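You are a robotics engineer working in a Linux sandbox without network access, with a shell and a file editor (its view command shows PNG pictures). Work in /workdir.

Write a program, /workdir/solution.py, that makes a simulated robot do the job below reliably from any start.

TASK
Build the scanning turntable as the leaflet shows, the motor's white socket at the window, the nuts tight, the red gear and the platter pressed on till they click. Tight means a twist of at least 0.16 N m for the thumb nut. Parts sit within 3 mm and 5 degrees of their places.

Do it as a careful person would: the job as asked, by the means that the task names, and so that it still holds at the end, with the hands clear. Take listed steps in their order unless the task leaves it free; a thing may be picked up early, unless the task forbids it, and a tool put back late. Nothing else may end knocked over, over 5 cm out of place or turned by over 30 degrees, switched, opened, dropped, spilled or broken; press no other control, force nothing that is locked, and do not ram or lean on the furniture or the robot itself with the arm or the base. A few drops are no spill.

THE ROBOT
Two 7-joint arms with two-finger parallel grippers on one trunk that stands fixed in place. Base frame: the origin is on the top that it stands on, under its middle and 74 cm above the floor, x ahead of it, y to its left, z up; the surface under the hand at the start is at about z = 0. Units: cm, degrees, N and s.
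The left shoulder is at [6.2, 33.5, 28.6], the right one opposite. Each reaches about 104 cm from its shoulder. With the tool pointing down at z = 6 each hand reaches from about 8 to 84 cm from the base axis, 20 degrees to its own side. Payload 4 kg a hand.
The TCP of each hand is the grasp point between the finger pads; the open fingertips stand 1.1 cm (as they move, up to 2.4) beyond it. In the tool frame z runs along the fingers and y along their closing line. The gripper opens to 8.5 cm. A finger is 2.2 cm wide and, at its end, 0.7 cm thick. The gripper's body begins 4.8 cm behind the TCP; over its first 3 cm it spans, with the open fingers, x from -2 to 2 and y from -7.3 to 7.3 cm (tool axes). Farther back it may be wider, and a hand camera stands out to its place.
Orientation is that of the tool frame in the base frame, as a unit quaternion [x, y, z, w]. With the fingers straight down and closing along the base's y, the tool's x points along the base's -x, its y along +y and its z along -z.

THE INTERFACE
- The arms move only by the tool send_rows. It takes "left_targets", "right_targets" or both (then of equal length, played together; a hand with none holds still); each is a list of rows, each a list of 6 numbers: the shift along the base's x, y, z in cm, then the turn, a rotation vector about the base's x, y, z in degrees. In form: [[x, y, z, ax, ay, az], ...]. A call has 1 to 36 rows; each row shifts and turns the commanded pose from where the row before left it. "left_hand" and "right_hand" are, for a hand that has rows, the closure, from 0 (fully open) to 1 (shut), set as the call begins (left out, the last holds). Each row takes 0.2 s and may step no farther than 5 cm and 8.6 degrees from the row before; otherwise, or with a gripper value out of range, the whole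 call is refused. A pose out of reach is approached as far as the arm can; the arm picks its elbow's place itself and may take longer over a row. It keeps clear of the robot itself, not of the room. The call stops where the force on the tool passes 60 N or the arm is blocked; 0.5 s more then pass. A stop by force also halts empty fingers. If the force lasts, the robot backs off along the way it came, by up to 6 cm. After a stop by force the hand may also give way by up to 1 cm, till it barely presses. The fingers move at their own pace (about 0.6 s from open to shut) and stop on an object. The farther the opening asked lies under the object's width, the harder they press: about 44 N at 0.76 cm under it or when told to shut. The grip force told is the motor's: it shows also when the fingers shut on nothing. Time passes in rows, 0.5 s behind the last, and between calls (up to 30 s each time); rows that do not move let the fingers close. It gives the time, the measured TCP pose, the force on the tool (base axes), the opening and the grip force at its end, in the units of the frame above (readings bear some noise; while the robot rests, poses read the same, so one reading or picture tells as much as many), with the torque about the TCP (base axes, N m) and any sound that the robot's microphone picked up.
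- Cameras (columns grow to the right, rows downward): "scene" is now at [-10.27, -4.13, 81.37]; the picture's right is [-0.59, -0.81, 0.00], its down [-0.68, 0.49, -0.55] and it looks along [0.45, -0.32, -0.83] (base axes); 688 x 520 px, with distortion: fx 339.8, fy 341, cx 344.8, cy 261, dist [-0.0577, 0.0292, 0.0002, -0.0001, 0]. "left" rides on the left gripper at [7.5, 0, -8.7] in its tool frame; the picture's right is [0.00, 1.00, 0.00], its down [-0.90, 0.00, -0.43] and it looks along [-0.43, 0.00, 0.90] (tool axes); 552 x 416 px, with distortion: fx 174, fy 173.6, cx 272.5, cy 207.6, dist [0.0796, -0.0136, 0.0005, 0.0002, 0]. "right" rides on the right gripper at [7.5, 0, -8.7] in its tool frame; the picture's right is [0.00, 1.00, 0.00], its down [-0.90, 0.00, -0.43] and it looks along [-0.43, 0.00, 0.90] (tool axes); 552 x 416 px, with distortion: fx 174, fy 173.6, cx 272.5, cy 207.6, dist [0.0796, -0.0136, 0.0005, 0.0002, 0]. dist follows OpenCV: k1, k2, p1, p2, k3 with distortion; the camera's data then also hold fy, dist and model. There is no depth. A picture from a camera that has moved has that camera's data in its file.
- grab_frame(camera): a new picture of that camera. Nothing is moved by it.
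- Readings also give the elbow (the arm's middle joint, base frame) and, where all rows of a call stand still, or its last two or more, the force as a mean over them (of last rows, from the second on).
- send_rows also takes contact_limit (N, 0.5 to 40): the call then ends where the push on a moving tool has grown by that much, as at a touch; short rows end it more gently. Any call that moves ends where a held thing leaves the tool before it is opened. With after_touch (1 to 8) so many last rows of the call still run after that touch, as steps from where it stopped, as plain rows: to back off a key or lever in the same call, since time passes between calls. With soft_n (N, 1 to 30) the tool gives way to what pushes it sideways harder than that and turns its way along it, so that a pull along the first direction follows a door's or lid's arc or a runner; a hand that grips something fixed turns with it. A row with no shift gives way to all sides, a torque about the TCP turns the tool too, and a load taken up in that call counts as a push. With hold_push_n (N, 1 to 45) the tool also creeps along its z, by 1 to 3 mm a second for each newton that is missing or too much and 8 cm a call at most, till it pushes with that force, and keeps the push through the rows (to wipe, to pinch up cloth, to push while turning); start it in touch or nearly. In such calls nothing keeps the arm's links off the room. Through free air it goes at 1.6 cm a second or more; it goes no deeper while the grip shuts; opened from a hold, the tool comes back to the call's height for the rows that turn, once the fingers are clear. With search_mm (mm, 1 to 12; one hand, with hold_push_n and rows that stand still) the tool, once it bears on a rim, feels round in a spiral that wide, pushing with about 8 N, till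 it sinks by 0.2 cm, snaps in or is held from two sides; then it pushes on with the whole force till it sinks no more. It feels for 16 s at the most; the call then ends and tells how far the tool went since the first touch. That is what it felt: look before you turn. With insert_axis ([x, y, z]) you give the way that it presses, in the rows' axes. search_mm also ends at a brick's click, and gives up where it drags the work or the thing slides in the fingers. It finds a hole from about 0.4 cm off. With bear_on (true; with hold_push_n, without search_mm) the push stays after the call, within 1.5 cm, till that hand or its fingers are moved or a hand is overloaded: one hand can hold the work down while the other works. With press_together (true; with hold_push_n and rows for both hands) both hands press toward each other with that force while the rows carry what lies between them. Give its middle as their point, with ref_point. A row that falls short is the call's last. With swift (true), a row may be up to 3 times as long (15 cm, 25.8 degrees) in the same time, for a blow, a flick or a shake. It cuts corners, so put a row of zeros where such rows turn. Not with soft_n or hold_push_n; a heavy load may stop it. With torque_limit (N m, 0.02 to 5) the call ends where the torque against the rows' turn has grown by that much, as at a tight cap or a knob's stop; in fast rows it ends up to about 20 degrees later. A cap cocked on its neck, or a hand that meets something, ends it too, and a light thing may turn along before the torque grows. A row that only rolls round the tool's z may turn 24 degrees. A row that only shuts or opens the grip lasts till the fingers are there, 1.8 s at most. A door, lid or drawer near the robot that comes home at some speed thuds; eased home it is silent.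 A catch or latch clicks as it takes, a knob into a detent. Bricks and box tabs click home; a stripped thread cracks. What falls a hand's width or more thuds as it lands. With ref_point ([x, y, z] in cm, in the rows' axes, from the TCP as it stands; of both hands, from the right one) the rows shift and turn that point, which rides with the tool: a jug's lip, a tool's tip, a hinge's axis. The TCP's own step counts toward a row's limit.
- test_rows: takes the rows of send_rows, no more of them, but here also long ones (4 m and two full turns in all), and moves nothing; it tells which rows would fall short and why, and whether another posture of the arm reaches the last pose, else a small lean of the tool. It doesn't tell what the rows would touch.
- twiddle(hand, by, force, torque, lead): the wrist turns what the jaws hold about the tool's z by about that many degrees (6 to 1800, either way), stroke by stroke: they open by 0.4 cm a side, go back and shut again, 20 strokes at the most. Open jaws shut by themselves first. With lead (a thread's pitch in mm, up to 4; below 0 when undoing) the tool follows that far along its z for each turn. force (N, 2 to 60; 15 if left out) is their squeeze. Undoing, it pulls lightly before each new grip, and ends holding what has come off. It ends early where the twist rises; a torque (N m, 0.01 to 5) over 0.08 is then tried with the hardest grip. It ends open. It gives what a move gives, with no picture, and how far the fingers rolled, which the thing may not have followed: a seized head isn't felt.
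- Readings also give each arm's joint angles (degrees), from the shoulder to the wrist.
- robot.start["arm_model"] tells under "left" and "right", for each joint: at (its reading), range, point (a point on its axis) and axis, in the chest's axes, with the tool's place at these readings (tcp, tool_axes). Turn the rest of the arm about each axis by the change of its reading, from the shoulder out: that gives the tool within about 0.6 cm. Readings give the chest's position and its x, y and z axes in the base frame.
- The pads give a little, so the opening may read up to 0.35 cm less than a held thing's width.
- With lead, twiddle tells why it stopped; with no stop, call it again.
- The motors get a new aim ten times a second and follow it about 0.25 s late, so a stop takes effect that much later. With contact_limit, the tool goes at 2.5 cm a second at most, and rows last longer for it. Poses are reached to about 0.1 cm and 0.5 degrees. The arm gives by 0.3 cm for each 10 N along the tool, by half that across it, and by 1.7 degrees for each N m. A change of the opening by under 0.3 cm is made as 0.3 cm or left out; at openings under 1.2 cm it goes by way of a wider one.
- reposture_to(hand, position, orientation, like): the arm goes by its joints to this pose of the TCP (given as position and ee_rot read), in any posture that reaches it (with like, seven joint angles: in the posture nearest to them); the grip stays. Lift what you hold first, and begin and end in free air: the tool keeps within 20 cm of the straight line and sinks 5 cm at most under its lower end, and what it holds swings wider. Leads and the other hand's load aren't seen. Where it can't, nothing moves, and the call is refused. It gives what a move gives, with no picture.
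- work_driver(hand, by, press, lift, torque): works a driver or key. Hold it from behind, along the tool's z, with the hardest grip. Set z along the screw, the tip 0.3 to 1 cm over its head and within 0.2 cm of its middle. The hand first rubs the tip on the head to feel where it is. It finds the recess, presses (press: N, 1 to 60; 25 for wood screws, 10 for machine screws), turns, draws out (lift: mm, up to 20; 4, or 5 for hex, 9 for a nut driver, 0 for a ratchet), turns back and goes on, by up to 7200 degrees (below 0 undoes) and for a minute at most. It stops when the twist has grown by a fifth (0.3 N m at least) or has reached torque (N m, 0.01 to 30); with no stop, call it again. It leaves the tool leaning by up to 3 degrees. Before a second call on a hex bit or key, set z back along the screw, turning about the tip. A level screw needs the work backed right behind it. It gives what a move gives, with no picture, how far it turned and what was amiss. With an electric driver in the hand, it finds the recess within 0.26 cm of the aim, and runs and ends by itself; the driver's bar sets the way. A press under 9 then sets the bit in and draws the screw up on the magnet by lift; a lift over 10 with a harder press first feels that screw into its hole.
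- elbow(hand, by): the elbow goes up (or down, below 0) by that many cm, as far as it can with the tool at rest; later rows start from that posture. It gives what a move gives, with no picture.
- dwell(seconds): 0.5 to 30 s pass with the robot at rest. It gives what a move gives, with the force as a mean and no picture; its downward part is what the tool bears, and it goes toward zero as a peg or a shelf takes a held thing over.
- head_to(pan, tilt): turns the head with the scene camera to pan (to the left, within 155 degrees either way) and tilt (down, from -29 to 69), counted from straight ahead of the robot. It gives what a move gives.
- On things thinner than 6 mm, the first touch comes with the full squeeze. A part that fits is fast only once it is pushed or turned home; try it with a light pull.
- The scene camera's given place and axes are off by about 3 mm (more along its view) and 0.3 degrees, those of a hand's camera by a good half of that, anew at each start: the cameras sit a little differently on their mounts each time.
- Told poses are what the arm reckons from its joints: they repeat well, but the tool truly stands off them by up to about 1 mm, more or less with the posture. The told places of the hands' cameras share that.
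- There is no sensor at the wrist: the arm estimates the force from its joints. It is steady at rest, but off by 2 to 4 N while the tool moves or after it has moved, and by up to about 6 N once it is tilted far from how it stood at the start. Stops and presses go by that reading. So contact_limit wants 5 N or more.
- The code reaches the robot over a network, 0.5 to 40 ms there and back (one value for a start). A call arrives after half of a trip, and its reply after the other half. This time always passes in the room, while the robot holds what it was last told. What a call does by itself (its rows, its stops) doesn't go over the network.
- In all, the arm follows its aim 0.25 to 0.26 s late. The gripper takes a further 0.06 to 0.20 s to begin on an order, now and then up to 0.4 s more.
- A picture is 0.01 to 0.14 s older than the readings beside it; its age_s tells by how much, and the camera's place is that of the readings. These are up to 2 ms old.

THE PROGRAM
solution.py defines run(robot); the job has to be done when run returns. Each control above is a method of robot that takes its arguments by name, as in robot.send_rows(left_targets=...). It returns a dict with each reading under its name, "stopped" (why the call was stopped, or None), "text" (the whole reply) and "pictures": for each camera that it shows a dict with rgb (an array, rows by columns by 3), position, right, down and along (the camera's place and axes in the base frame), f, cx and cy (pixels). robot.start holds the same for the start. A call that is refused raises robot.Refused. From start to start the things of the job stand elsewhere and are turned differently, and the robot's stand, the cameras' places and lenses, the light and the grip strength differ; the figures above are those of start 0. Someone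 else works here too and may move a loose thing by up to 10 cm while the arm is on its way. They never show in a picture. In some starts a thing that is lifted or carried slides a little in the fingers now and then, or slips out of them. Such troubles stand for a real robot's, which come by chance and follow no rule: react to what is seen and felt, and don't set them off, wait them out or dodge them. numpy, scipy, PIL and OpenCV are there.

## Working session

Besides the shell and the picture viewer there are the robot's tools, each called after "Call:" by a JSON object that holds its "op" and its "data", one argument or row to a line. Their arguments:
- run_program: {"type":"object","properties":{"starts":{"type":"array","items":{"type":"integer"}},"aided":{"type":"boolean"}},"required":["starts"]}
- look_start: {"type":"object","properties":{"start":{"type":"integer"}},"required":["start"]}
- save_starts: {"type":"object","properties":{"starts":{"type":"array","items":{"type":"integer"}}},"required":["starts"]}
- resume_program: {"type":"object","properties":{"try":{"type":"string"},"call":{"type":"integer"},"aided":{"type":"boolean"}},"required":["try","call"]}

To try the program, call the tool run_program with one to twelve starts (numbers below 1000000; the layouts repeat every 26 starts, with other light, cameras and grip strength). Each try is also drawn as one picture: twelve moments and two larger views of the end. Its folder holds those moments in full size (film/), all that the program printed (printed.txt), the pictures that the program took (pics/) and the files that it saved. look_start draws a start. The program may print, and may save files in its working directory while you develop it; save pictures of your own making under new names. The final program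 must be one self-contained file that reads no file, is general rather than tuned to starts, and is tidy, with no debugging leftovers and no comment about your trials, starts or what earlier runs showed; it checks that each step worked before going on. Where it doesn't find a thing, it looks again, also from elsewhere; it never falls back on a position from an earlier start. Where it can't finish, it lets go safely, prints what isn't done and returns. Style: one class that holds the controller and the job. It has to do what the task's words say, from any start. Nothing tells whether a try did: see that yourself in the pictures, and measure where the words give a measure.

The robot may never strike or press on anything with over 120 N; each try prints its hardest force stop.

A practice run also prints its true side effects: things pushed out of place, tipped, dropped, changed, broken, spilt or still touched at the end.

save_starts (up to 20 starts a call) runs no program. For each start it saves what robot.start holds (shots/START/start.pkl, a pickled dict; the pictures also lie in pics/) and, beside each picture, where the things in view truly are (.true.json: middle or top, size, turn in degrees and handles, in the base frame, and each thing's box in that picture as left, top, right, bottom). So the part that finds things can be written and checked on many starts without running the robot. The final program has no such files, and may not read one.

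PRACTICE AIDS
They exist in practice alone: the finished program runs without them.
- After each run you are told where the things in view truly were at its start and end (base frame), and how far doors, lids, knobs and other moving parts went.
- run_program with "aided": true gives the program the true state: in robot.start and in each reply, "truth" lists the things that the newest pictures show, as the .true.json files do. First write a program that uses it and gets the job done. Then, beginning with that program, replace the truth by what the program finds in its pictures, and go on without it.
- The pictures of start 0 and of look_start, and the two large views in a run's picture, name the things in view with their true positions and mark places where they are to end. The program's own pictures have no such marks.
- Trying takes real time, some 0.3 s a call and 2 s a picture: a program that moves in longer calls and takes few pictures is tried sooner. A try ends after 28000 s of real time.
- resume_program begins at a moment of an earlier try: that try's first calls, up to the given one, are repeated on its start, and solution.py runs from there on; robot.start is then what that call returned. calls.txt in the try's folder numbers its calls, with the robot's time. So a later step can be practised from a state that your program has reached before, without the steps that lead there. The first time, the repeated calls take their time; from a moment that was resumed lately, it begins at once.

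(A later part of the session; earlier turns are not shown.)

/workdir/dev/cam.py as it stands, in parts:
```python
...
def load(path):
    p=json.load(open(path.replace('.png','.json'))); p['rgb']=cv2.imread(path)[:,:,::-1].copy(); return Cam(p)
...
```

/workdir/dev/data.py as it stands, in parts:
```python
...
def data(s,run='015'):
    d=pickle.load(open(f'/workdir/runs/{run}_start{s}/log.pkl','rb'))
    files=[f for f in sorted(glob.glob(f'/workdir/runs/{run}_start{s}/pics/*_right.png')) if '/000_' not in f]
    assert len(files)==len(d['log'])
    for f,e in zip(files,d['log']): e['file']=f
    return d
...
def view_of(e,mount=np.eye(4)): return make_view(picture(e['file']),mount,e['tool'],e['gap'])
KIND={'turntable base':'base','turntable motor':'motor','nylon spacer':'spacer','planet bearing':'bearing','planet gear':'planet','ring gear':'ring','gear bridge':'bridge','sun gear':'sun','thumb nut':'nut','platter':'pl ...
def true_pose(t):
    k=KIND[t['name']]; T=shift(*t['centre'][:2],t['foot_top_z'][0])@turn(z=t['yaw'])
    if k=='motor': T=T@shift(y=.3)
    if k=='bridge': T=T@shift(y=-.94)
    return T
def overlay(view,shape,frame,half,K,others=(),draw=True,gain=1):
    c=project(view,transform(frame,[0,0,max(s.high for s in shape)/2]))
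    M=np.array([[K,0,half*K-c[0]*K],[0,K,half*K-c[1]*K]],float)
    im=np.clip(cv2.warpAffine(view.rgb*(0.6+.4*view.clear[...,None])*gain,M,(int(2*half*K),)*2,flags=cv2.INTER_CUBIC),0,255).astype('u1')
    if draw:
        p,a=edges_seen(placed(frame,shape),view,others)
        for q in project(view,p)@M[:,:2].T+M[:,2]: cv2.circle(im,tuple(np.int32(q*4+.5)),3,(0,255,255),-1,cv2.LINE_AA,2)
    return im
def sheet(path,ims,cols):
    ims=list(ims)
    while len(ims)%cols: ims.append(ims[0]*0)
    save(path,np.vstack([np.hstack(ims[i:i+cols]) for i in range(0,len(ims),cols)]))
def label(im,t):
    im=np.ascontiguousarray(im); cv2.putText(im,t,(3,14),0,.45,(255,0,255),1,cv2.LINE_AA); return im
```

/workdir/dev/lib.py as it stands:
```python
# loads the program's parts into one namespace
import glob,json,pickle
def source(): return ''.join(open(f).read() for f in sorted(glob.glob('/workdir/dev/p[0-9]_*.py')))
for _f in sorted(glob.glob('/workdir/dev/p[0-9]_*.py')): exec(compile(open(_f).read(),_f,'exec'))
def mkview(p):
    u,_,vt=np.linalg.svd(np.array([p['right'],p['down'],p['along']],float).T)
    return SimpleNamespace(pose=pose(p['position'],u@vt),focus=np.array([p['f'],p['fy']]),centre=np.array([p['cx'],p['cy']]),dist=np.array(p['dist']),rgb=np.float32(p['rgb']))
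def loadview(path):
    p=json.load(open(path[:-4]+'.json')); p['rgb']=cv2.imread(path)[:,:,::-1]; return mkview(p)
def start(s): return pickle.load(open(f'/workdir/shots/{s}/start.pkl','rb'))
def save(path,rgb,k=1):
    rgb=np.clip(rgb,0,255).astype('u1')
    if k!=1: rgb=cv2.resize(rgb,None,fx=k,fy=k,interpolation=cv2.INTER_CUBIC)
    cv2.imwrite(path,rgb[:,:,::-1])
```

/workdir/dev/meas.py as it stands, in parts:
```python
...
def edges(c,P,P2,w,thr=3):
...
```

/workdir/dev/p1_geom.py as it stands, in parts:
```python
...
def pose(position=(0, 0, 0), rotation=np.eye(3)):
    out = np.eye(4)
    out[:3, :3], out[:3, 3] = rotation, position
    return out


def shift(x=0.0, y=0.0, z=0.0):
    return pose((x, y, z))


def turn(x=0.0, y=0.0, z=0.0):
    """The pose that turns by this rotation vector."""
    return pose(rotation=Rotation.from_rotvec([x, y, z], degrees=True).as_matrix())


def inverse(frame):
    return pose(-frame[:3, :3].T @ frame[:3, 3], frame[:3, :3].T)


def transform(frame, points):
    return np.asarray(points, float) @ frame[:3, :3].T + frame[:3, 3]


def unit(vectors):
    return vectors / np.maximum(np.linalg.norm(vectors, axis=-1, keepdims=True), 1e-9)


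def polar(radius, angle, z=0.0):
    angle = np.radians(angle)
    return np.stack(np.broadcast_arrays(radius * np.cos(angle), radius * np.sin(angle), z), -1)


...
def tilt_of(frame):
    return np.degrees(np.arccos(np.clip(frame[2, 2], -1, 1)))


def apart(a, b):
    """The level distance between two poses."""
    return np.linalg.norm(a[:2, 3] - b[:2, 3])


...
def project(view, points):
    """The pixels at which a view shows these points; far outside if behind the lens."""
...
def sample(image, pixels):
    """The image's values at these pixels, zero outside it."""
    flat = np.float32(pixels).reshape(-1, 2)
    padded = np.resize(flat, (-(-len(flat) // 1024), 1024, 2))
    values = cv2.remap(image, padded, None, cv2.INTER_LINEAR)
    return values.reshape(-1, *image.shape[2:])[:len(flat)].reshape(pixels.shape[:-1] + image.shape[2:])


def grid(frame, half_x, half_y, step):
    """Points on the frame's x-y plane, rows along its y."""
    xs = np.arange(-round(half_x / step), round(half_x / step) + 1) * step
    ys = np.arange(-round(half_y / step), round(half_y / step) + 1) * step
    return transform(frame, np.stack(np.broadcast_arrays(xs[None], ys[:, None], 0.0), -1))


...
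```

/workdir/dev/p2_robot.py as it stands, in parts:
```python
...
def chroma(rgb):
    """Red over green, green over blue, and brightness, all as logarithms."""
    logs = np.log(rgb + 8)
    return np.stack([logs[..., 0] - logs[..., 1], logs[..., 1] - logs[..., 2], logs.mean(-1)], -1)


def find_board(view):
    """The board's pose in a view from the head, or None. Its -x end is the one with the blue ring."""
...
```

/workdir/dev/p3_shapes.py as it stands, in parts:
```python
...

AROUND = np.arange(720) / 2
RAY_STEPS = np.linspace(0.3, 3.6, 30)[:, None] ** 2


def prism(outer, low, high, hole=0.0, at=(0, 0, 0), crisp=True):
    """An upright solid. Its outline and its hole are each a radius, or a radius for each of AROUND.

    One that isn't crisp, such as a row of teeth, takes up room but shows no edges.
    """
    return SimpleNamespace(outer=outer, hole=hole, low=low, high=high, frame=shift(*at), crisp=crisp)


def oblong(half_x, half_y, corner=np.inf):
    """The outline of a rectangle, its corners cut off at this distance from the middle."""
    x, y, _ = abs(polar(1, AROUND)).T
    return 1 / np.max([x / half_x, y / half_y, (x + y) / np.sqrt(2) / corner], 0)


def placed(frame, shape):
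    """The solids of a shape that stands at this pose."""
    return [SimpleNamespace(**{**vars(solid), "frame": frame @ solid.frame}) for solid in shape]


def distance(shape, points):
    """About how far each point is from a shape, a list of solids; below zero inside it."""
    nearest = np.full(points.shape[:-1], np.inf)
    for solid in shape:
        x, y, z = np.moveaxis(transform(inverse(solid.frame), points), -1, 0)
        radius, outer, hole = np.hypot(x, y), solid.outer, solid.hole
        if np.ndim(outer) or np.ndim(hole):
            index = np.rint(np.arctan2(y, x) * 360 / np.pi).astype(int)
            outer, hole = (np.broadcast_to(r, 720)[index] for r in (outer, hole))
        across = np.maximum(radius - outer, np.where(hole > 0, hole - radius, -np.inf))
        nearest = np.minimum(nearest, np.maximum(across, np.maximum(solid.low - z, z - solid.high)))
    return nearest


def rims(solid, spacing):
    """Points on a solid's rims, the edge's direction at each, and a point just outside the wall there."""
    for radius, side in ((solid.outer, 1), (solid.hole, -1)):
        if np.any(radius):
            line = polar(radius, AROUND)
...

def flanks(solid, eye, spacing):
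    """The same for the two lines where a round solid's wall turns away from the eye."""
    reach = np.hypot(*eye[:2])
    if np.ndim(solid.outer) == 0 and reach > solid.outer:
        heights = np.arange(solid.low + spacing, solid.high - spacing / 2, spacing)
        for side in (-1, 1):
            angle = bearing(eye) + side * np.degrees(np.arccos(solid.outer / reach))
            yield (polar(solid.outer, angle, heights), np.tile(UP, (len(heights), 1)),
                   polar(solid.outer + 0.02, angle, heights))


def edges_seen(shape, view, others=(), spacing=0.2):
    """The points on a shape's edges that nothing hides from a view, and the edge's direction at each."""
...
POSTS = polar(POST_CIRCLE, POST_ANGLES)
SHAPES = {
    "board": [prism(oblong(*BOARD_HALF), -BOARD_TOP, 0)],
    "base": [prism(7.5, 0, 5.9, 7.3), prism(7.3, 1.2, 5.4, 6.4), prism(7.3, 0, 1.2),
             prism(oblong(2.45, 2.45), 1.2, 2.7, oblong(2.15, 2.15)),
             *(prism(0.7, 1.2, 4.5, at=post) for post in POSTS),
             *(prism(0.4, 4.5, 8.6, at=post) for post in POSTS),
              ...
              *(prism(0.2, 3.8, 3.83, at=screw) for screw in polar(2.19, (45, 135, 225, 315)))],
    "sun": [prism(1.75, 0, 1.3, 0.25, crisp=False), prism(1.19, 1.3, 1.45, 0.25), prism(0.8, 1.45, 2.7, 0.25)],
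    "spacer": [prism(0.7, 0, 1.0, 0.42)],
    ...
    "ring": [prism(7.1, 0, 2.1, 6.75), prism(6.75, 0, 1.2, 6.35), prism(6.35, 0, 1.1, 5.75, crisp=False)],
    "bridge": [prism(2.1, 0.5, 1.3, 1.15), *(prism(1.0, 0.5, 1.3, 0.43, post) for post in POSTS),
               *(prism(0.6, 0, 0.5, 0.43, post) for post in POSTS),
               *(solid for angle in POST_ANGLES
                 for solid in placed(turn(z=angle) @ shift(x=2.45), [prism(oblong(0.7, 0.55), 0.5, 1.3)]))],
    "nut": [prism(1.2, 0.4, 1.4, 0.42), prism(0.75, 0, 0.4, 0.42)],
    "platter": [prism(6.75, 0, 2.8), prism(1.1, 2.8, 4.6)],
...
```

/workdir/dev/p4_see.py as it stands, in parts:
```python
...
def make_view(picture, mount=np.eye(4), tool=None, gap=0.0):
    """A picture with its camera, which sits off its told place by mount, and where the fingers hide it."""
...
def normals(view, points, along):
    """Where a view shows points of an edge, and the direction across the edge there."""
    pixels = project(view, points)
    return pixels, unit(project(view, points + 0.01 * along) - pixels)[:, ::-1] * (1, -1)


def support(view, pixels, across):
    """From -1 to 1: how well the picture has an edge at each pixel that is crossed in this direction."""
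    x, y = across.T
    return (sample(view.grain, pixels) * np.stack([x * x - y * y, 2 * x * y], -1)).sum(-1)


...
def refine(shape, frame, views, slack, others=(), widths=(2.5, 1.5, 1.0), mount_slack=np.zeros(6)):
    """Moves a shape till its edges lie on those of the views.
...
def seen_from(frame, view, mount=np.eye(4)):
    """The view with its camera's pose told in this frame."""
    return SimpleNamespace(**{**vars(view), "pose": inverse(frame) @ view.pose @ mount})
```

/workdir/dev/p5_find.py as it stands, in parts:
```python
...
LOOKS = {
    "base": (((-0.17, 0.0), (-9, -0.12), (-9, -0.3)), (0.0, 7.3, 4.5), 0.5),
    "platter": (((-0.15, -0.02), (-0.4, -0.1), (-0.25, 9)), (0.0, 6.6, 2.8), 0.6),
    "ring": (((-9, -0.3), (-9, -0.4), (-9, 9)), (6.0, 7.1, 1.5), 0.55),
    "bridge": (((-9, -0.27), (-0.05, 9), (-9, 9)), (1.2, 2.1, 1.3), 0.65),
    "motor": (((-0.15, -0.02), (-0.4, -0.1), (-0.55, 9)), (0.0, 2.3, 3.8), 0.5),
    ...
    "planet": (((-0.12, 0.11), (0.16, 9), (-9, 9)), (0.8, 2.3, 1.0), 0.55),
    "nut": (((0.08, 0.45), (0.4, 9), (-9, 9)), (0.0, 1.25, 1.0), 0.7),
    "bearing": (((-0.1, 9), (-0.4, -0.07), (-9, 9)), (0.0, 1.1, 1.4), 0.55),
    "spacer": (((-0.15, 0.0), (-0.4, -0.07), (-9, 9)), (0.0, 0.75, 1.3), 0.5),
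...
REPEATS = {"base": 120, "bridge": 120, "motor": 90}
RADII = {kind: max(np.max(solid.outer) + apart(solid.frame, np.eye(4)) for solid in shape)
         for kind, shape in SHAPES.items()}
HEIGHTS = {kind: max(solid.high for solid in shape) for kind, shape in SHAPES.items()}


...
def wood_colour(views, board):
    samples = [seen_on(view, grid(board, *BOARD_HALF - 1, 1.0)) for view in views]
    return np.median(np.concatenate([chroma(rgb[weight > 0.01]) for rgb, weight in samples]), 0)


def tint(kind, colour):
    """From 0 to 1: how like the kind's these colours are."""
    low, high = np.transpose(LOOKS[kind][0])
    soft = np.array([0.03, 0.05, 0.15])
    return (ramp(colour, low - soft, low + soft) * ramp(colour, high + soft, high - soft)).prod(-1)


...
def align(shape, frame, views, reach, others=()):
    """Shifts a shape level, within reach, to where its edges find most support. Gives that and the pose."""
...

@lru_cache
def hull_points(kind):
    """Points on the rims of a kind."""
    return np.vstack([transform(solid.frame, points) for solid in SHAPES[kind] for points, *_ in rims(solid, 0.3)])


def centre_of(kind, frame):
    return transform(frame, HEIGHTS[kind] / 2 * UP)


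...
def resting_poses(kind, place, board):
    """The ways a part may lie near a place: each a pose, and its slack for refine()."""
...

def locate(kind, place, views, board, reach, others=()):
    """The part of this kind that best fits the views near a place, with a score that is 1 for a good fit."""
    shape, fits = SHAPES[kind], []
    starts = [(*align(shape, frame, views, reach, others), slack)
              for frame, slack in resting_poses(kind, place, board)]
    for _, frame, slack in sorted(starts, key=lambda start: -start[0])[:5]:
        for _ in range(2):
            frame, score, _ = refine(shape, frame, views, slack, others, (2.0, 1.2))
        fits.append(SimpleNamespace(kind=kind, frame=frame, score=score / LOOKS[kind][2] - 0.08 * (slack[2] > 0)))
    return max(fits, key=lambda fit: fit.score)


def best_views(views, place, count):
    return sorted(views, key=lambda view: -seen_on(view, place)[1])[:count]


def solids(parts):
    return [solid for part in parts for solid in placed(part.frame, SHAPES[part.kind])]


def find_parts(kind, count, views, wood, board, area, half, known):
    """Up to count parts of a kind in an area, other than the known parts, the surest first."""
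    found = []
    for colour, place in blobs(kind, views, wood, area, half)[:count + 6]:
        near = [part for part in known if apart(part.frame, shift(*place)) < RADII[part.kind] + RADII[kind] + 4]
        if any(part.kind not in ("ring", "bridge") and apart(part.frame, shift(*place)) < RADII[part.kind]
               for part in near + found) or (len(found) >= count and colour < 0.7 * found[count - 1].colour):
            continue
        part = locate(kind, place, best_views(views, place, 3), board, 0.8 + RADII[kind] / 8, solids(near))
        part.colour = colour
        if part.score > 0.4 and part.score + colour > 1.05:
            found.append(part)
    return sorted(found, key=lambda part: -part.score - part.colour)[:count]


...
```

View /workdir/v/a.png

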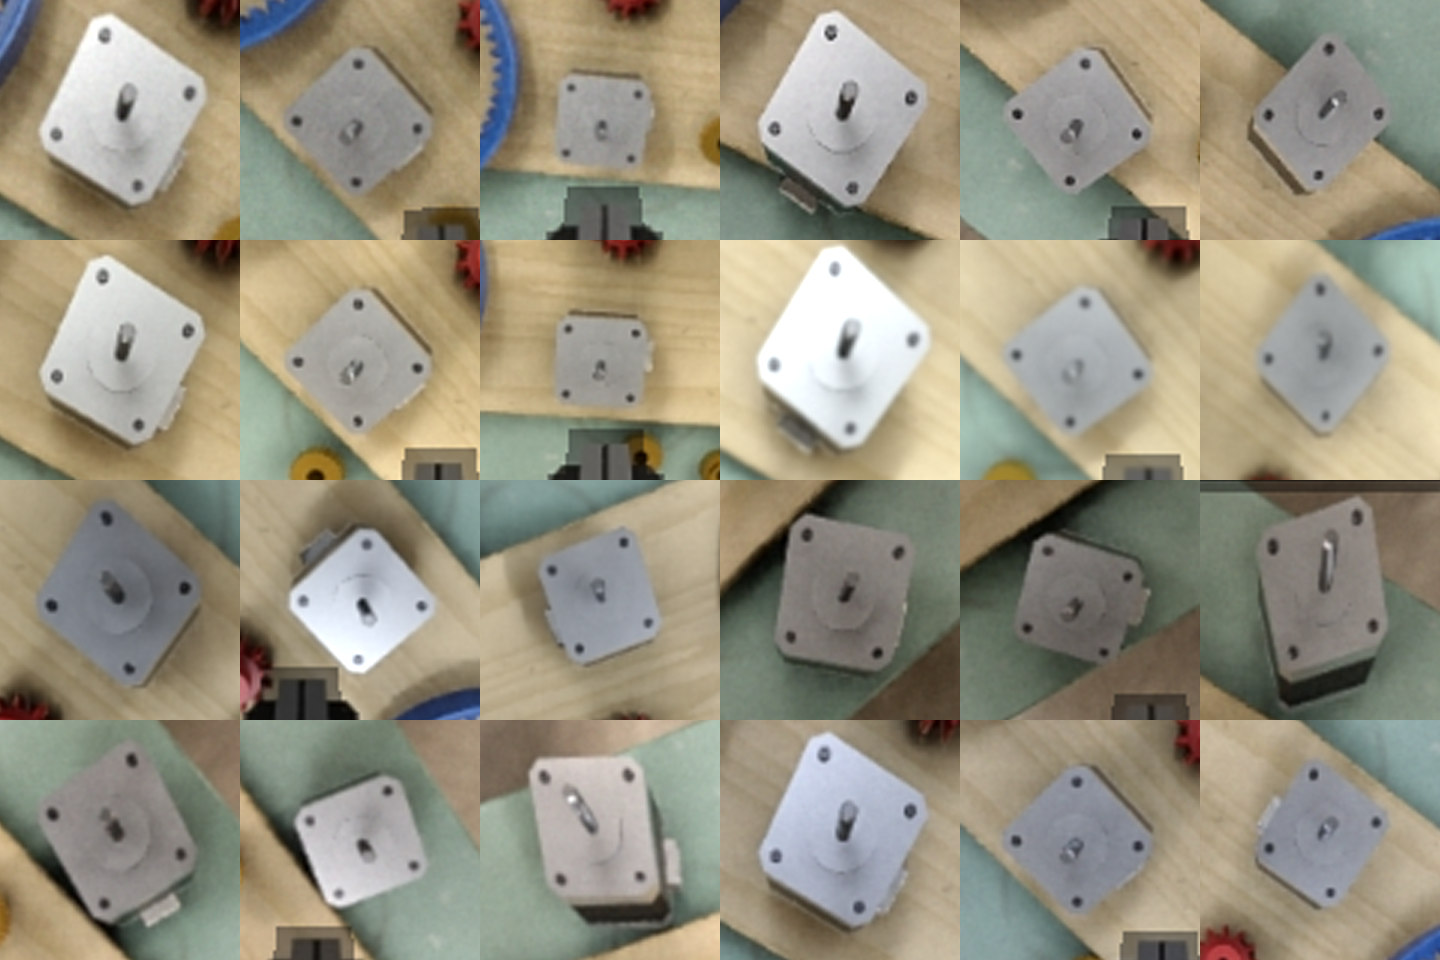

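```bash
cd /workdir/dev; cat > t8.py <<'E'
from data import *
mounts=pickle.load(open('mounts.pkl','rb')); ims=[]
for s in (29,34,47,32,45):
    d=data(s); L=[e for e in d['log'] if e['tag']=='look']
    for a,b in zip(L[::2],L[1::2]):
        t=a['part']
        if KIND[t['name']]=='nut' and t['tilt']>2:
            F=shift(*t['centre'])@shift(z=-.7); print(s,t)
            allv=[view_of(e,mounts[s]) for e in d['log']]
            c=np.array(t['centre']); good=[v for v in allv if sample(v.clear,project(v,c+polar(1.5,[0,90,180,270]))).min()>.99]
            size=lambda v:np.linalg.norm(project(v,c+[.5,0,0])-project(v,c))*np.linalg.norm(project(v,c+[0,.5,0])-project(v,c))
            obl=sorted([v for v in good if unit(v.pose[:3,3]-c)[2]<.9],key=lambda v:np.linalg.norm(v.pose[:3,3]-c))[:4]
            for v in [view_of(e,mounts[s]) for e in (a,b)]+obl: ims.append(label(overlay(v,SHAPES['nut'],F,20,6,draw=0,gain=1.4),f"{s} t{t['tilt']} {np.degrees(np.arccos(unit(v.pose[:3,3]-c)[2])):.0f}"))
sheet('/workdir/v/a.png',ims,6)
E
python3 t8.py
```

```text
29 {'name': 'thumb nut', 'centre': [45.0, -34.9, 1.2], 'size': [2.4, 2.4, 1.4], 'yaw': -2.0, 'tilt': 90, 'foot_top_z': [-0.5, 2.9]}
34 {'name': 'thumb nut', 'centre': [41.8, -34.5, 1.2], 'size': [2.4, 2.4, 1.4], 'yaw': 0.0, 'tilt': 90, 'foot_top_z': [-0.5, 2.9]}
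47 {'name': 'thumb nut', 'centre': [40.0, -36.1, 0.7], 'size': [2.4, 2.4, 1.4], 'yaw': 146.0, 'tilt': 180, 'foot_top_z': [0.0, 1.4]}
32 {'name': 'thumb nut', 'centre': [42.8, -34.1, 1.0], 'size': [2.4, 2.4, 1.4], 'yaw': -153.0, 'tilt': 28, 'foot_top_z': [-0.4, 2.4]}
45 {'name': 'thumb nut', 'centre': [37.6, -34.3, 1.0], 'size': [2.4, 2.4, 1.4], 'yaw': -71.0, 'tilt': 27, 'foot_top_z': [-0.3, 2.3]}
45 {'name': 'thumb nut', 'centre': [45.8, -34.1, 1.0], 'size': [2.4, 2.4, 1.4], 'yaw': -120.0, 'tilt': 28, 'foot_top_z': [-0.4, 2.4]}
```

View /workdir/v/a.png

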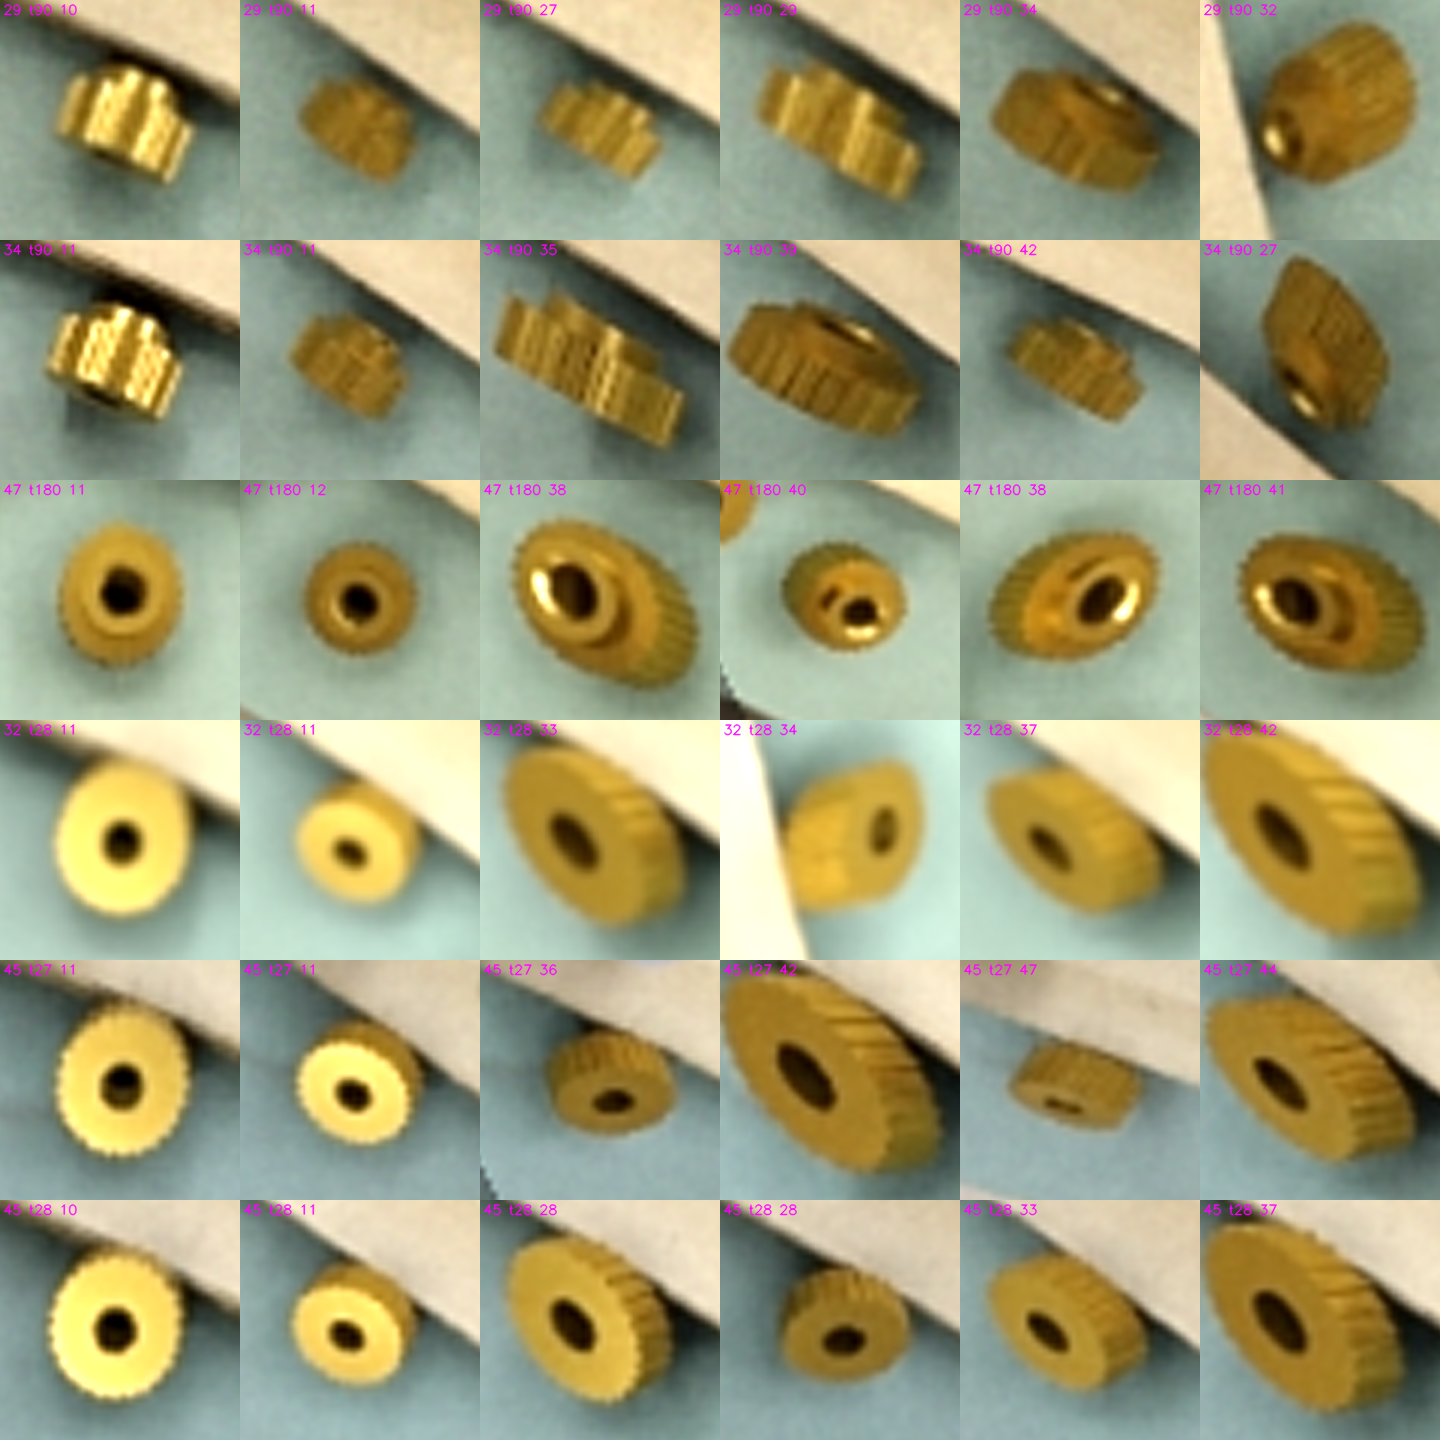

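```bash
cd /workdir/dev; cat > t9.py <<'E'
from data import *
mounts=pickle.load(open('mounts.pkl','rb'))
def views_for(d,s,c,n,lo=.72,hi=.96,R=1.5):
    allv=[view_of(e,mounts[s]) for e in d['log']]
    good=[v for v in allv if sample(v.clear,project(v,c+polar(R,[0,90,180,270]))).min()>.99 and lo<unit(v.pose[:3,3]-c)[2]<hi]
    return sorted(good,key=lambda v:np.linalg.norm(v.pose[:3,3]-c))[:n]
def ev(shape,D,sp):
    w=[]
    for F,vs,_ in D:
        for v in vs:
            u=seen_from(F,v); p,a=edges_seen(shape,u,(),sp); w.append(support(u,*normals(u,p,a)))
    return np.concatenate(w).mean()
D=[]; DS=[]
for s in (29,34,47,32,45):
    d=data(s)
    for t in d['things']:
        c=np.array(t['centre'])
        if t['name']=='thumb nut' and t['tilt']>2:
            out=-d['board'][:3,1]; F=shift(*c)@turn(*t['tilt']*np.cross(UP,out))@shift(z=-.7)
            D.append([F,views_for(d,s,c,6),[.2,.2,.2,3,3,0]])
        if t['name']=='sun gear': DS.append([true_pose(t),views_for(d,s,c,5,R=2),[.2,.2,0,0,0,0]])
f=lambda r,h,c,ch,hole,h2:[prism(r,ch,h,hole),prism(c,0,ch,h2),prism(.5,.15,1.25,crisp=False)]; x=np.array([1.2,1.4,.7,.55,.4,.42])
for step in (.06,.04,.02,.02):
    for e in D:
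        for _ in range(2): e[0]=refine(f(*x),*e)[0]
    best=ev(f(*x),D,.1)
    for i in range(len(x)):
        for sg in (1,-1):
            for _ in range(3):
                y=x.copy(); y[i]+=sg*step; c=ev(f(*y),D,.1)
                if c>best+.001: best,x=c,y
                else: break
    print(x.round(2),best)
ims=[]
for F,vs,_ in D[::2]: ims+=[overlay(v,f(*x),F,20,6,gain=1.4) for v in vs]
for F,vs,sl in DS[:3]:
    F=refine(SHAPES['sun'],F,vs,sl)[0]; ims+=[overlay(v,SHAPES['sun'],F,30,4,gain=1.4,draw=j) for v in vs[:3] for j in (0,1)]
sheet('/workdir/v/a.png',ims,6)
E
python3 t9.py
```

```text
[1.2  1.46 0.52 0.43 0.4  0.36] 0.5956549459215086
[1.2  1.46 0.4  0.47 0.4  0.36] 0.6385836545228393
[1.2  1.48 0.38 0.47 0.4  0.36] 0.6453838368746608
[1.2  1.48 0.38 0.49 0.4  0.36] 0.6451338668431297
```

View /workdir/v/a.png

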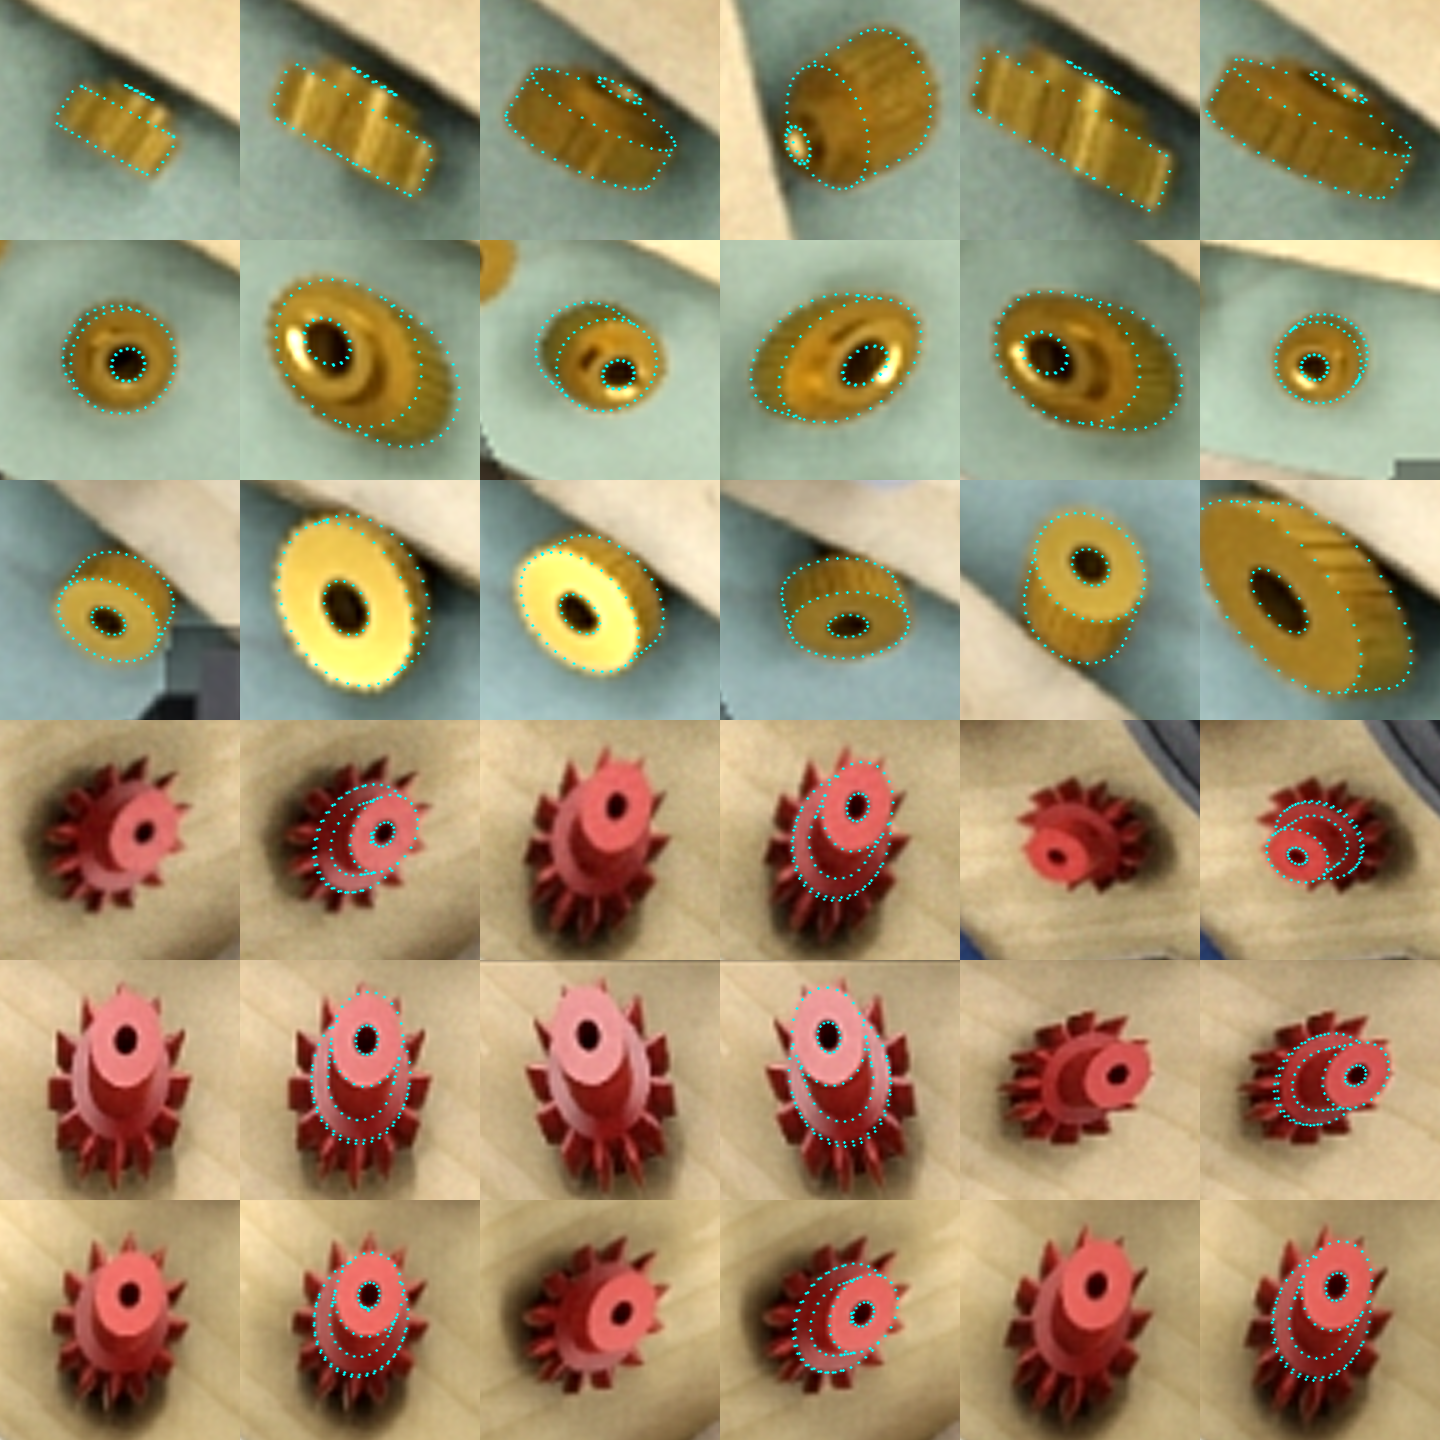

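```bash
cd /workdir/dev; python3 - <<'E'
s=open('p3_shapes.py').read()
a=s.index('    "sun": ['); b=s.index('    "bearing"')
s=s[:a]+'''    "sun": [prism(1.75, 0, 1.3, crisp=False), prism(1.0, 1.3, 1.7, crisp=False), *bored(0.8, 1.6, 2.7, 0.25)],
    "spacer": bored(0.7, 0, 1.0, 0.42),
'''+s[b:]
s=s.replace('''    "nut": [prism(1.2, 0.4, 1.4, 0.42), prism(0.75, 0, 0.4, 0.42)],''','''    "nut": [*bored(1.2, 0.42, 1.4, 0.4), *bored(0.7, 0, 0.7, 0.4)],''')
s=s.replace('''*(prism(1.0, 0.5, 1.3, 0.43, post) for post in POSTS),
               *(prism(0.6, 0, 0.5, 0.43, post) for post in POSTS),''','''*(prism(0.6, 0, 0.5, at=post) for post in POSTS),
               *(solid for post in POSTS for solid in placed(shift(*post), bored(1.0, 0.5, 1.3, 0.43))),''')
s=s.replace('''def oblong(''','''def bored(outer, low, high, hole):
    """A prism with a hole too narrow to see into."""
    return [prism(outer, low, high, hole), prism(hole + 0.05, low + 0.1, high - 0.1, crisp=False)]


def oblong(''')
open('p3_shapes.py','w').write(s)
s=open('p5_find.py').read()
s=s.replace('"nut": (((0.08, 0.45), (0.4, 9), (-9, 9))','"nut": (((-0.12, 0.5), (0.25, 9), (-9, 9))')
a=s.index('def locate'); b=s.index('def best_views')
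s=s[:a]+'''def overlap(kind, frame, views, wood, others):
    """From 0 to 1: how well a part's silhouette matches the patches of its colour in the views."""
    size = np.hypot(RADII[kind], HEIGHTS[kind] / 2)
    both, either = 0, 1e-6
    for view in views:
        points = grid(pose(centre_of(kind, frame), view.pose[:3, :3]), 1.2 * size, 1.2 * size, size / 9)
        rays = unit(view.pose[:3, 3] - points)[..., None, :]
        inside = distance(placed(frame, SHAPES[kind]),
                          points[..., None, :] + rays * np.linspace(-1.3, 1.3, 21)[:, None] * size).min(-1) < 0.03
        pixels = project(view, points)
        seen = sample(view.clear, pixels) * (distance(others, points[..., None, :] + rays * RAY_STEPS[12::2]).min(-1) > 0)
        coloured = tint(kind, chroma(sample(view.rgb, pixels)) - wood)
        both += (seen * np.minimum(inside, coloured)).sum()
        either += (seen * np.maximum(inside, coloured)).sum()
    return both / either


def locate(kind, place, views, wood, board, reach, others):
    """The part of this kind that best fits the views near a place, with a score that is 1 for a good fit."""
    shape, fits = SHAPES[kind], []
    starts = [(*align(shape, frame, views, reach, others), slack)
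              for frame, slack in resting_poses(kind, place, board)]
    for _, frame, slack in sorted(starts, key=lambda start: -start[0])[:6]:
        for _ in range(2):
            frame, score, _ = refine(shape, frame, views, slack, others, (2.0, 1.2))
        fits.append(SimpleNamespace(kind=kind, frame=frame, score=score / LOOKS[kind][2],
                                    merit=overlap(kind, frame, views, wood, others) - 0.05 * (slack[2] > 0)))
    if DEBUG: print([(round(tilt_of(f.frame)),round(f.frame[2,3],1),round(float(f.score),2),round(float(f.merit),2)) for f in fits])
    return max(fits, key=lambda fit: fit.score + fit.merit)
DEBUG=0


'''+s[b:]
s=s.replace('best_views(views, place, 3), board, 0.8 + RADII[kind] / 8, solids(near))','best_views(views, place, 3), wood, board, 0.8 + RADII[kind] / 8,\n                      solids(near) + placed(board, SHAPES["board"]))')
open('p5_find.py','w').write(s)
E
cat > t10.py <<'E'
from data import *
import lib
lib.DEBUG=1
mounts=pickle.load(open('mounts.pkl','rb'))
def views_for(d,s,c,n,lo=.75,hi=.96,R=1.5):
    good=[v for v in allv if sample(v.clear,project(v,c+polar(R,[0,90,180,270]))).min()>.99 and lo<unit(v.pose[:3,3]-c)[2]<hi]
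    good=sorted(good,key=lambda v:np.linalg.norm(v.pose[:3,3]-c))[:8]; out=[good.pop(0)]
    while len(out)<n: out.append(good.pop(int(np.argmax([min(np.linalg.norm(unit(v.pose[:3,3]-c)-unit(u.pose[:3,3]-c)) for u in out) for v in good]))))
    return out
for s in (29,34,47,32,38,45):
    d=data(s); allv=[view_of(e,mounts[s]) for e in d['log']]; B=d['board']
    for w in((6,4,2),(3,2,1.5)): B,sc,_=refine(SHAPES['board'],B,allv[:5],[1,1,0,0,0,2],widths=w)
    wood=wood_colour(allv[:5],B)
    for t in d['things']:
        c=np.array(t['centre'])
        if t['name']=='thumb nut' or (t['name']=='planet gear' and t['tilt']>2 and s==34):
            k=KIND[t['name']]; vs=views_for(d,s,c,3); print(s,k,t['tilt'],end=' ')
            P=find_parts(k,1,vs,wood,B,shift(*c),np.array([2,2]),[])
            print('   ->',[(round(tilt_of(p.frame)),round(float(p.colour),2),round(np.linalg.norm(centre_of(k,p.frame)-c),2)) for p in P])
E
time python3 t10.py 2>&1 | sed 's/np.float64//g'
```

```text
29 nut 0 [(0, (1.2), 1.14, 0.89), (180, (2.6), 0.67, 0.83), (90, (2.4), 0.43, 0.68), (90, (2.4), 0.44, 0.69), (88, (2.4), 0.4, 0.71), (91, (2.4), 0.36, 0.71)]
   -> [(0, 0.91, (0.06))]
29 nut 90 [(89, (1.2), 0.78, 0.86), (90, (2.4), 0.55, 0.49), (89, (1.2), 0.53, 0.68), (91, (2.4), 0.52, 0.56), (20, (0.3), 0.48, 0.67), (0, (0.0), 0.45, 0.68)]
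   -> [(89, 0.62, (0.11))]
34 planet 22 [(21, (0.8), 1.05, 0.62), (21, (0.8), 1.05, 0.62), (21, (0.8), 1.04, 0.62), (180, (2.4), 0.55, 0.47), (89, (3.7), 0.55, 0.43), (36, (1.5), 0.4, 0.45)]
   -> [(21, 0.76, (0.12))]
34 nut 0 [(0, (1.2), 1.17, 0.94), (180, (2.6), 0.73, 0.84), (92, (2.4), 0.45, 0.65), (87, (2.4), 0.41, 0.56), (94, (2.4), 0.43, 0.68), (88, (2.4), 0.38, 0.59)]
   -> [(0, 0.96, (0.06))]
34 nut 90 [(90, (1.2), 0.63, 0.84), (89, (1.2), 0.57, 0.73), (5, (0.3), 0.54, 0.69), (0, (0.0), 0.47, 0.72), (180, (1.4), 0.47, 0.65), (14, (0.4), 0.53, 0.68)]
   -> [(90, 0.72, (0.06))]
47 nut 0 [(0, (0.0), 1.08, 0.9), (180, (1.4), 0.58, 0.76), (91, (1.2), 0.48, 0.73), (91, (1.2), 0.47, 0.72), (90, (1.2), 0.44, 0.73), (91, (1.2), 0.4, 0.66)]
   -> [(0, 0.77, (0.08))]
47 nut 180 [(0, (0.0), 0.93, 0.8), (180, (1.4), 0.91, 0.89), (90, (1.2), 0.38, 0.56), (91, (1.2), 0.37, 0.58), (91, (1.2), 0.35, 0.56), (88, (1.2), 0.33, 0.58)]
   -> [(180, 0.7, (0.04))]
32 nut 0 [(0, (0.0), 1.13, 0.89), (180, (1.4), 0.76, 0.81), (90, (1.2), 0.57, 0.66), (91, (1.2), 0.51, 0.74), (90, (1.2), 0.51, 0.72), (90, (1.2), 0.51, 0.76)]
   -> [(0, 0.8, (0.1))]
32 nut 28 [(32, (0.4), 0.93, 0.87), (31, (0.4), 0.94, 0.87), (32, (0.4), 0.93, 0.87), (30, (0.3), 0.94, 0.87), (0, (0.0), 0.62, 0.87), (180, (1.4), 0.55, 0.8)]
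   -> [(30, 0.83, (0.14))]
38 nut 0 [(0, (0.0), 1.08, 0.92), (1, (0.0), 1.09, 0.87), (2, (0.0), 1.08, 0.88), (180, (1.4), 0.68, 0.83), (8, (0.0), 1.0, 0.86), (33, (0.3), 0.6, 0.77)]
   -> [(0, 0.78, (0.14))]
38 nut 28 [(28, (0.4), 1.01, 0.87), (29, (0.4), 1.01, 0.87), (29, (0.4), 1.01, 0.88), (28, (0.4), 1.0, 0.87), (0, (0.0), 0.6, 0.85), (92, (2.4), 0.51, 0.5)]
   -> [(29, 0.81, (0.1))]
45 nut 27 [(26, (0.4), 1.04, 0.87), (25, (0.4), 1.04, 0.87), (25, (0.4), 1.04, 0.87), (26, (0.4), 1.04, 0.87), (0, (0.0), 0.73, 0.85), (180, (1.4), 0.58, 0.75)]
   -> [(25, 0.85, (0.12))]
45 nut 28 [(29, (0.4), 1.0, 0.89), (29, (0.4), 1.0, 0.89), (29, (0.4), 0.99, 0.89), (29, (0.4), 1.0, 0.89), (0, (0.0), 0.56, 0.88), (180, (1.4), 0.48, 0.72)]
   -> [(29, 0.79, (0.05))]
real	0m18.130s
user	0m16.218s
sys	0m0.670s
```

```bash
cd /workdir/dev; python3 - <<'E'
s=open('p3_shapes.py').read()
a=s.index('AROUND ='); b=s.index('def flanks')
s=s[:a]+'''RAY_STEPS = np.linspace(0.3, 3.6, 30)[:, None] ** 2


def prism(outer, low, high, hole=0.0, at=(0, 0, 0), crisp=True):
    """An upright solid. Its outline and its hole are each a radius or an oblong().

    One that isn't crisp, such as a row of teeth, takes up room but shows no edges.
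    """
    return SimpleNamespace(outer=outer, hole=hole, low=low, high=high, frame=shift(*at), crisp=crisp)


def bored(outer, low, high, hole):
    """A prism with a hole too narrow to see into."""
    return [prism(outer, low, high, hole), prism(hole + 0.05, low + 0.1, high - 0.1, crisp=False)]


def oblong(half_x, half_y, corner=np.inf):
    """The outline of a rectangle, its corners cut off at this distance from the middle."""
    return half_x, half_y, corner


def outside(outline, x, y):
    """About how far points in a plane lie outside an outline."""
    if np.ndim(outline) == 0:
        return np.hypot(x, y) - outline
    x, y = abs(x), abs(y)
    return np.maximum(np.maximum(x - outline[0], y - outline[1]), (x + y) / np.sqrt(2) - outline[2])


@lru_cache
def traced(outline):
    """An outline's points, anticlockwise."""
    ways = polar(1, np.arange(720) / 2)
    if np.ndim(outline) == 0:
        return outline * ways
    x, y, _ = abs(ways).T
    return ways / np.max([x / outline[0], y / outline[1], (x + y) / np.sqrt(2) / outline[2]], 0)[:, None]


def placed(frame, shape):
    """The solids of a shape that stands at this pose."""
    return [SimpleNamespace(**{**vars(solid), "frame": frame @ solid.frame}) for solid in shape]


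def distance(shape, points):
    """About how far each point is from a shape, a list of solids; below zero inside it."""
    nearest = np.full(points.shape[:-1], np.inf)
    for solid in shape:
        x, y, z = np.moveaxis(transform(inverse(solid.frame), points), -1, 0)
        across = outside(solid.outer, x, y)
        if solid.hole:
            across = np.maximum(across, -outside(solid.hole, x, y))
        nearest = np.minimum(nearest, np.maximum(across, np.maximum(solid.low - z, z - solid.high)))
    return nearest


def rims(solid, spacing):
    """Points on a solid's rims, the edge's direction at each, and a point just outside the wall there."""
    for outline, side in ((solid.outer, 1), (solid.hole, -1)):
        if outline:
            line = traced(outline)
            run = np.cumsum(np.linalg.norm(line - np.roll(line, 1, 0), axis=1))
            count = int(np.clip(run[-1] / spacing, 16, 240))
            index = np.searchsorted(run, (np.arange(count) + 0.5) * run[-1] / count)
            along = unit(line[(index + 1) % len(line)] - line[index - 1])
            for z, inward in ((solid.low, 1), (solid.high, -1)):
                points = line[index] + z * UP
                yield points, along, points + 0.02 * (side * np.cross(along, UP) + inward * UP)


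'''+s[b:]
open('p3_shapes.py','w').write(s)
s=open('p5_find.py').read()
s=s.replace('''RADII = {kind: max(np.max(solid.outer) + apart(solid.frame, np.eye(4)) for solid in shape)
         for kind, shape in SHAPES.items()}
HEIGHTS = {kind: max(solid.high for solid in shape) for kind, shape in SHAPES.items()}
''','''RIM_POINTS = {kind: np.vstack([transform(solid.frame, points) for solid in shape for points, *_ in rims(solid, 0.3)])
              for kind, shape in SHAPES.items()}
RADII = {kind: np.hypot(*points.T[:2]).max() for kind, points in RIM_POINTS.items()}
HEIGHTS = {kind: points[:, 2].max() for kind, points in RIM_POINTS.items()}
''')
a=s.index('@lru_cache\ndef hull_points'); b=s.index('def centre_of')
s=s[:a]+s[b:]
s=s.replace('hull_points(kind)','RIM_POINTS[kind]')
s=s.replace('''merit=overlap(kind, frame, views, wood, others) - 0.05 * (slack[2] > 0)))
    if DEBUG: print([(round(tilt_of(f.frame)),round(f.frame[2,3],1),round(float(f.score),2),round(float(f.merit),2)) for f in fits])
    return max(fits, key=lambda fit: fit.score + fit.merit)
DEBUG=0
''','''merit=2 * overlap(kind, frame, views, wood, others) - 0.08 * (slack[2] > 0)))
    return max(fits, key=lambda fit: fit.score + fit.merit)
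''')
open('p5_find.py','w').write(s)
E
cat > t11.py <<'E'
from data import *
# leaflet pose relative to the board, by an edge fit in the scene pictures
ims=[]
for s in (0,2,8,12,19,20):
    v=make_view(start(s)['pictures']['scene']); B=find_board(v)
    for w in((3,2),(2,1.5)): B,sc,_=refine(SHAPES['board'],B,[v],[1,1,0,0,0,2],widths=w)
    im=np.clip(v.rgb,0,255).astype('u1').copy()
    for x in range(-30,31,5):
        p=project(v,transform(B,[[x,14.0,-1.2],[x,14+.55*28,26.8]])); cv2.line(im,*[tuple(np.int32(q)) for q in p],(255,0,255) if x else (0,255,0),1)
    for z in (0,28):
        p=project(v,transform(B,[[-30,14+.55*z,z-1.2],[30,14+.55*z,z-1.2]])); cv2.line(im,*[tuple(np.int32(q)) for q in p],(255,0,255),1)
    ims.append(im[40:400,60:620])
sheet('/workdir/v/a.png',ims,3)
E
python3 t11.py
```

```text
(no output)
```

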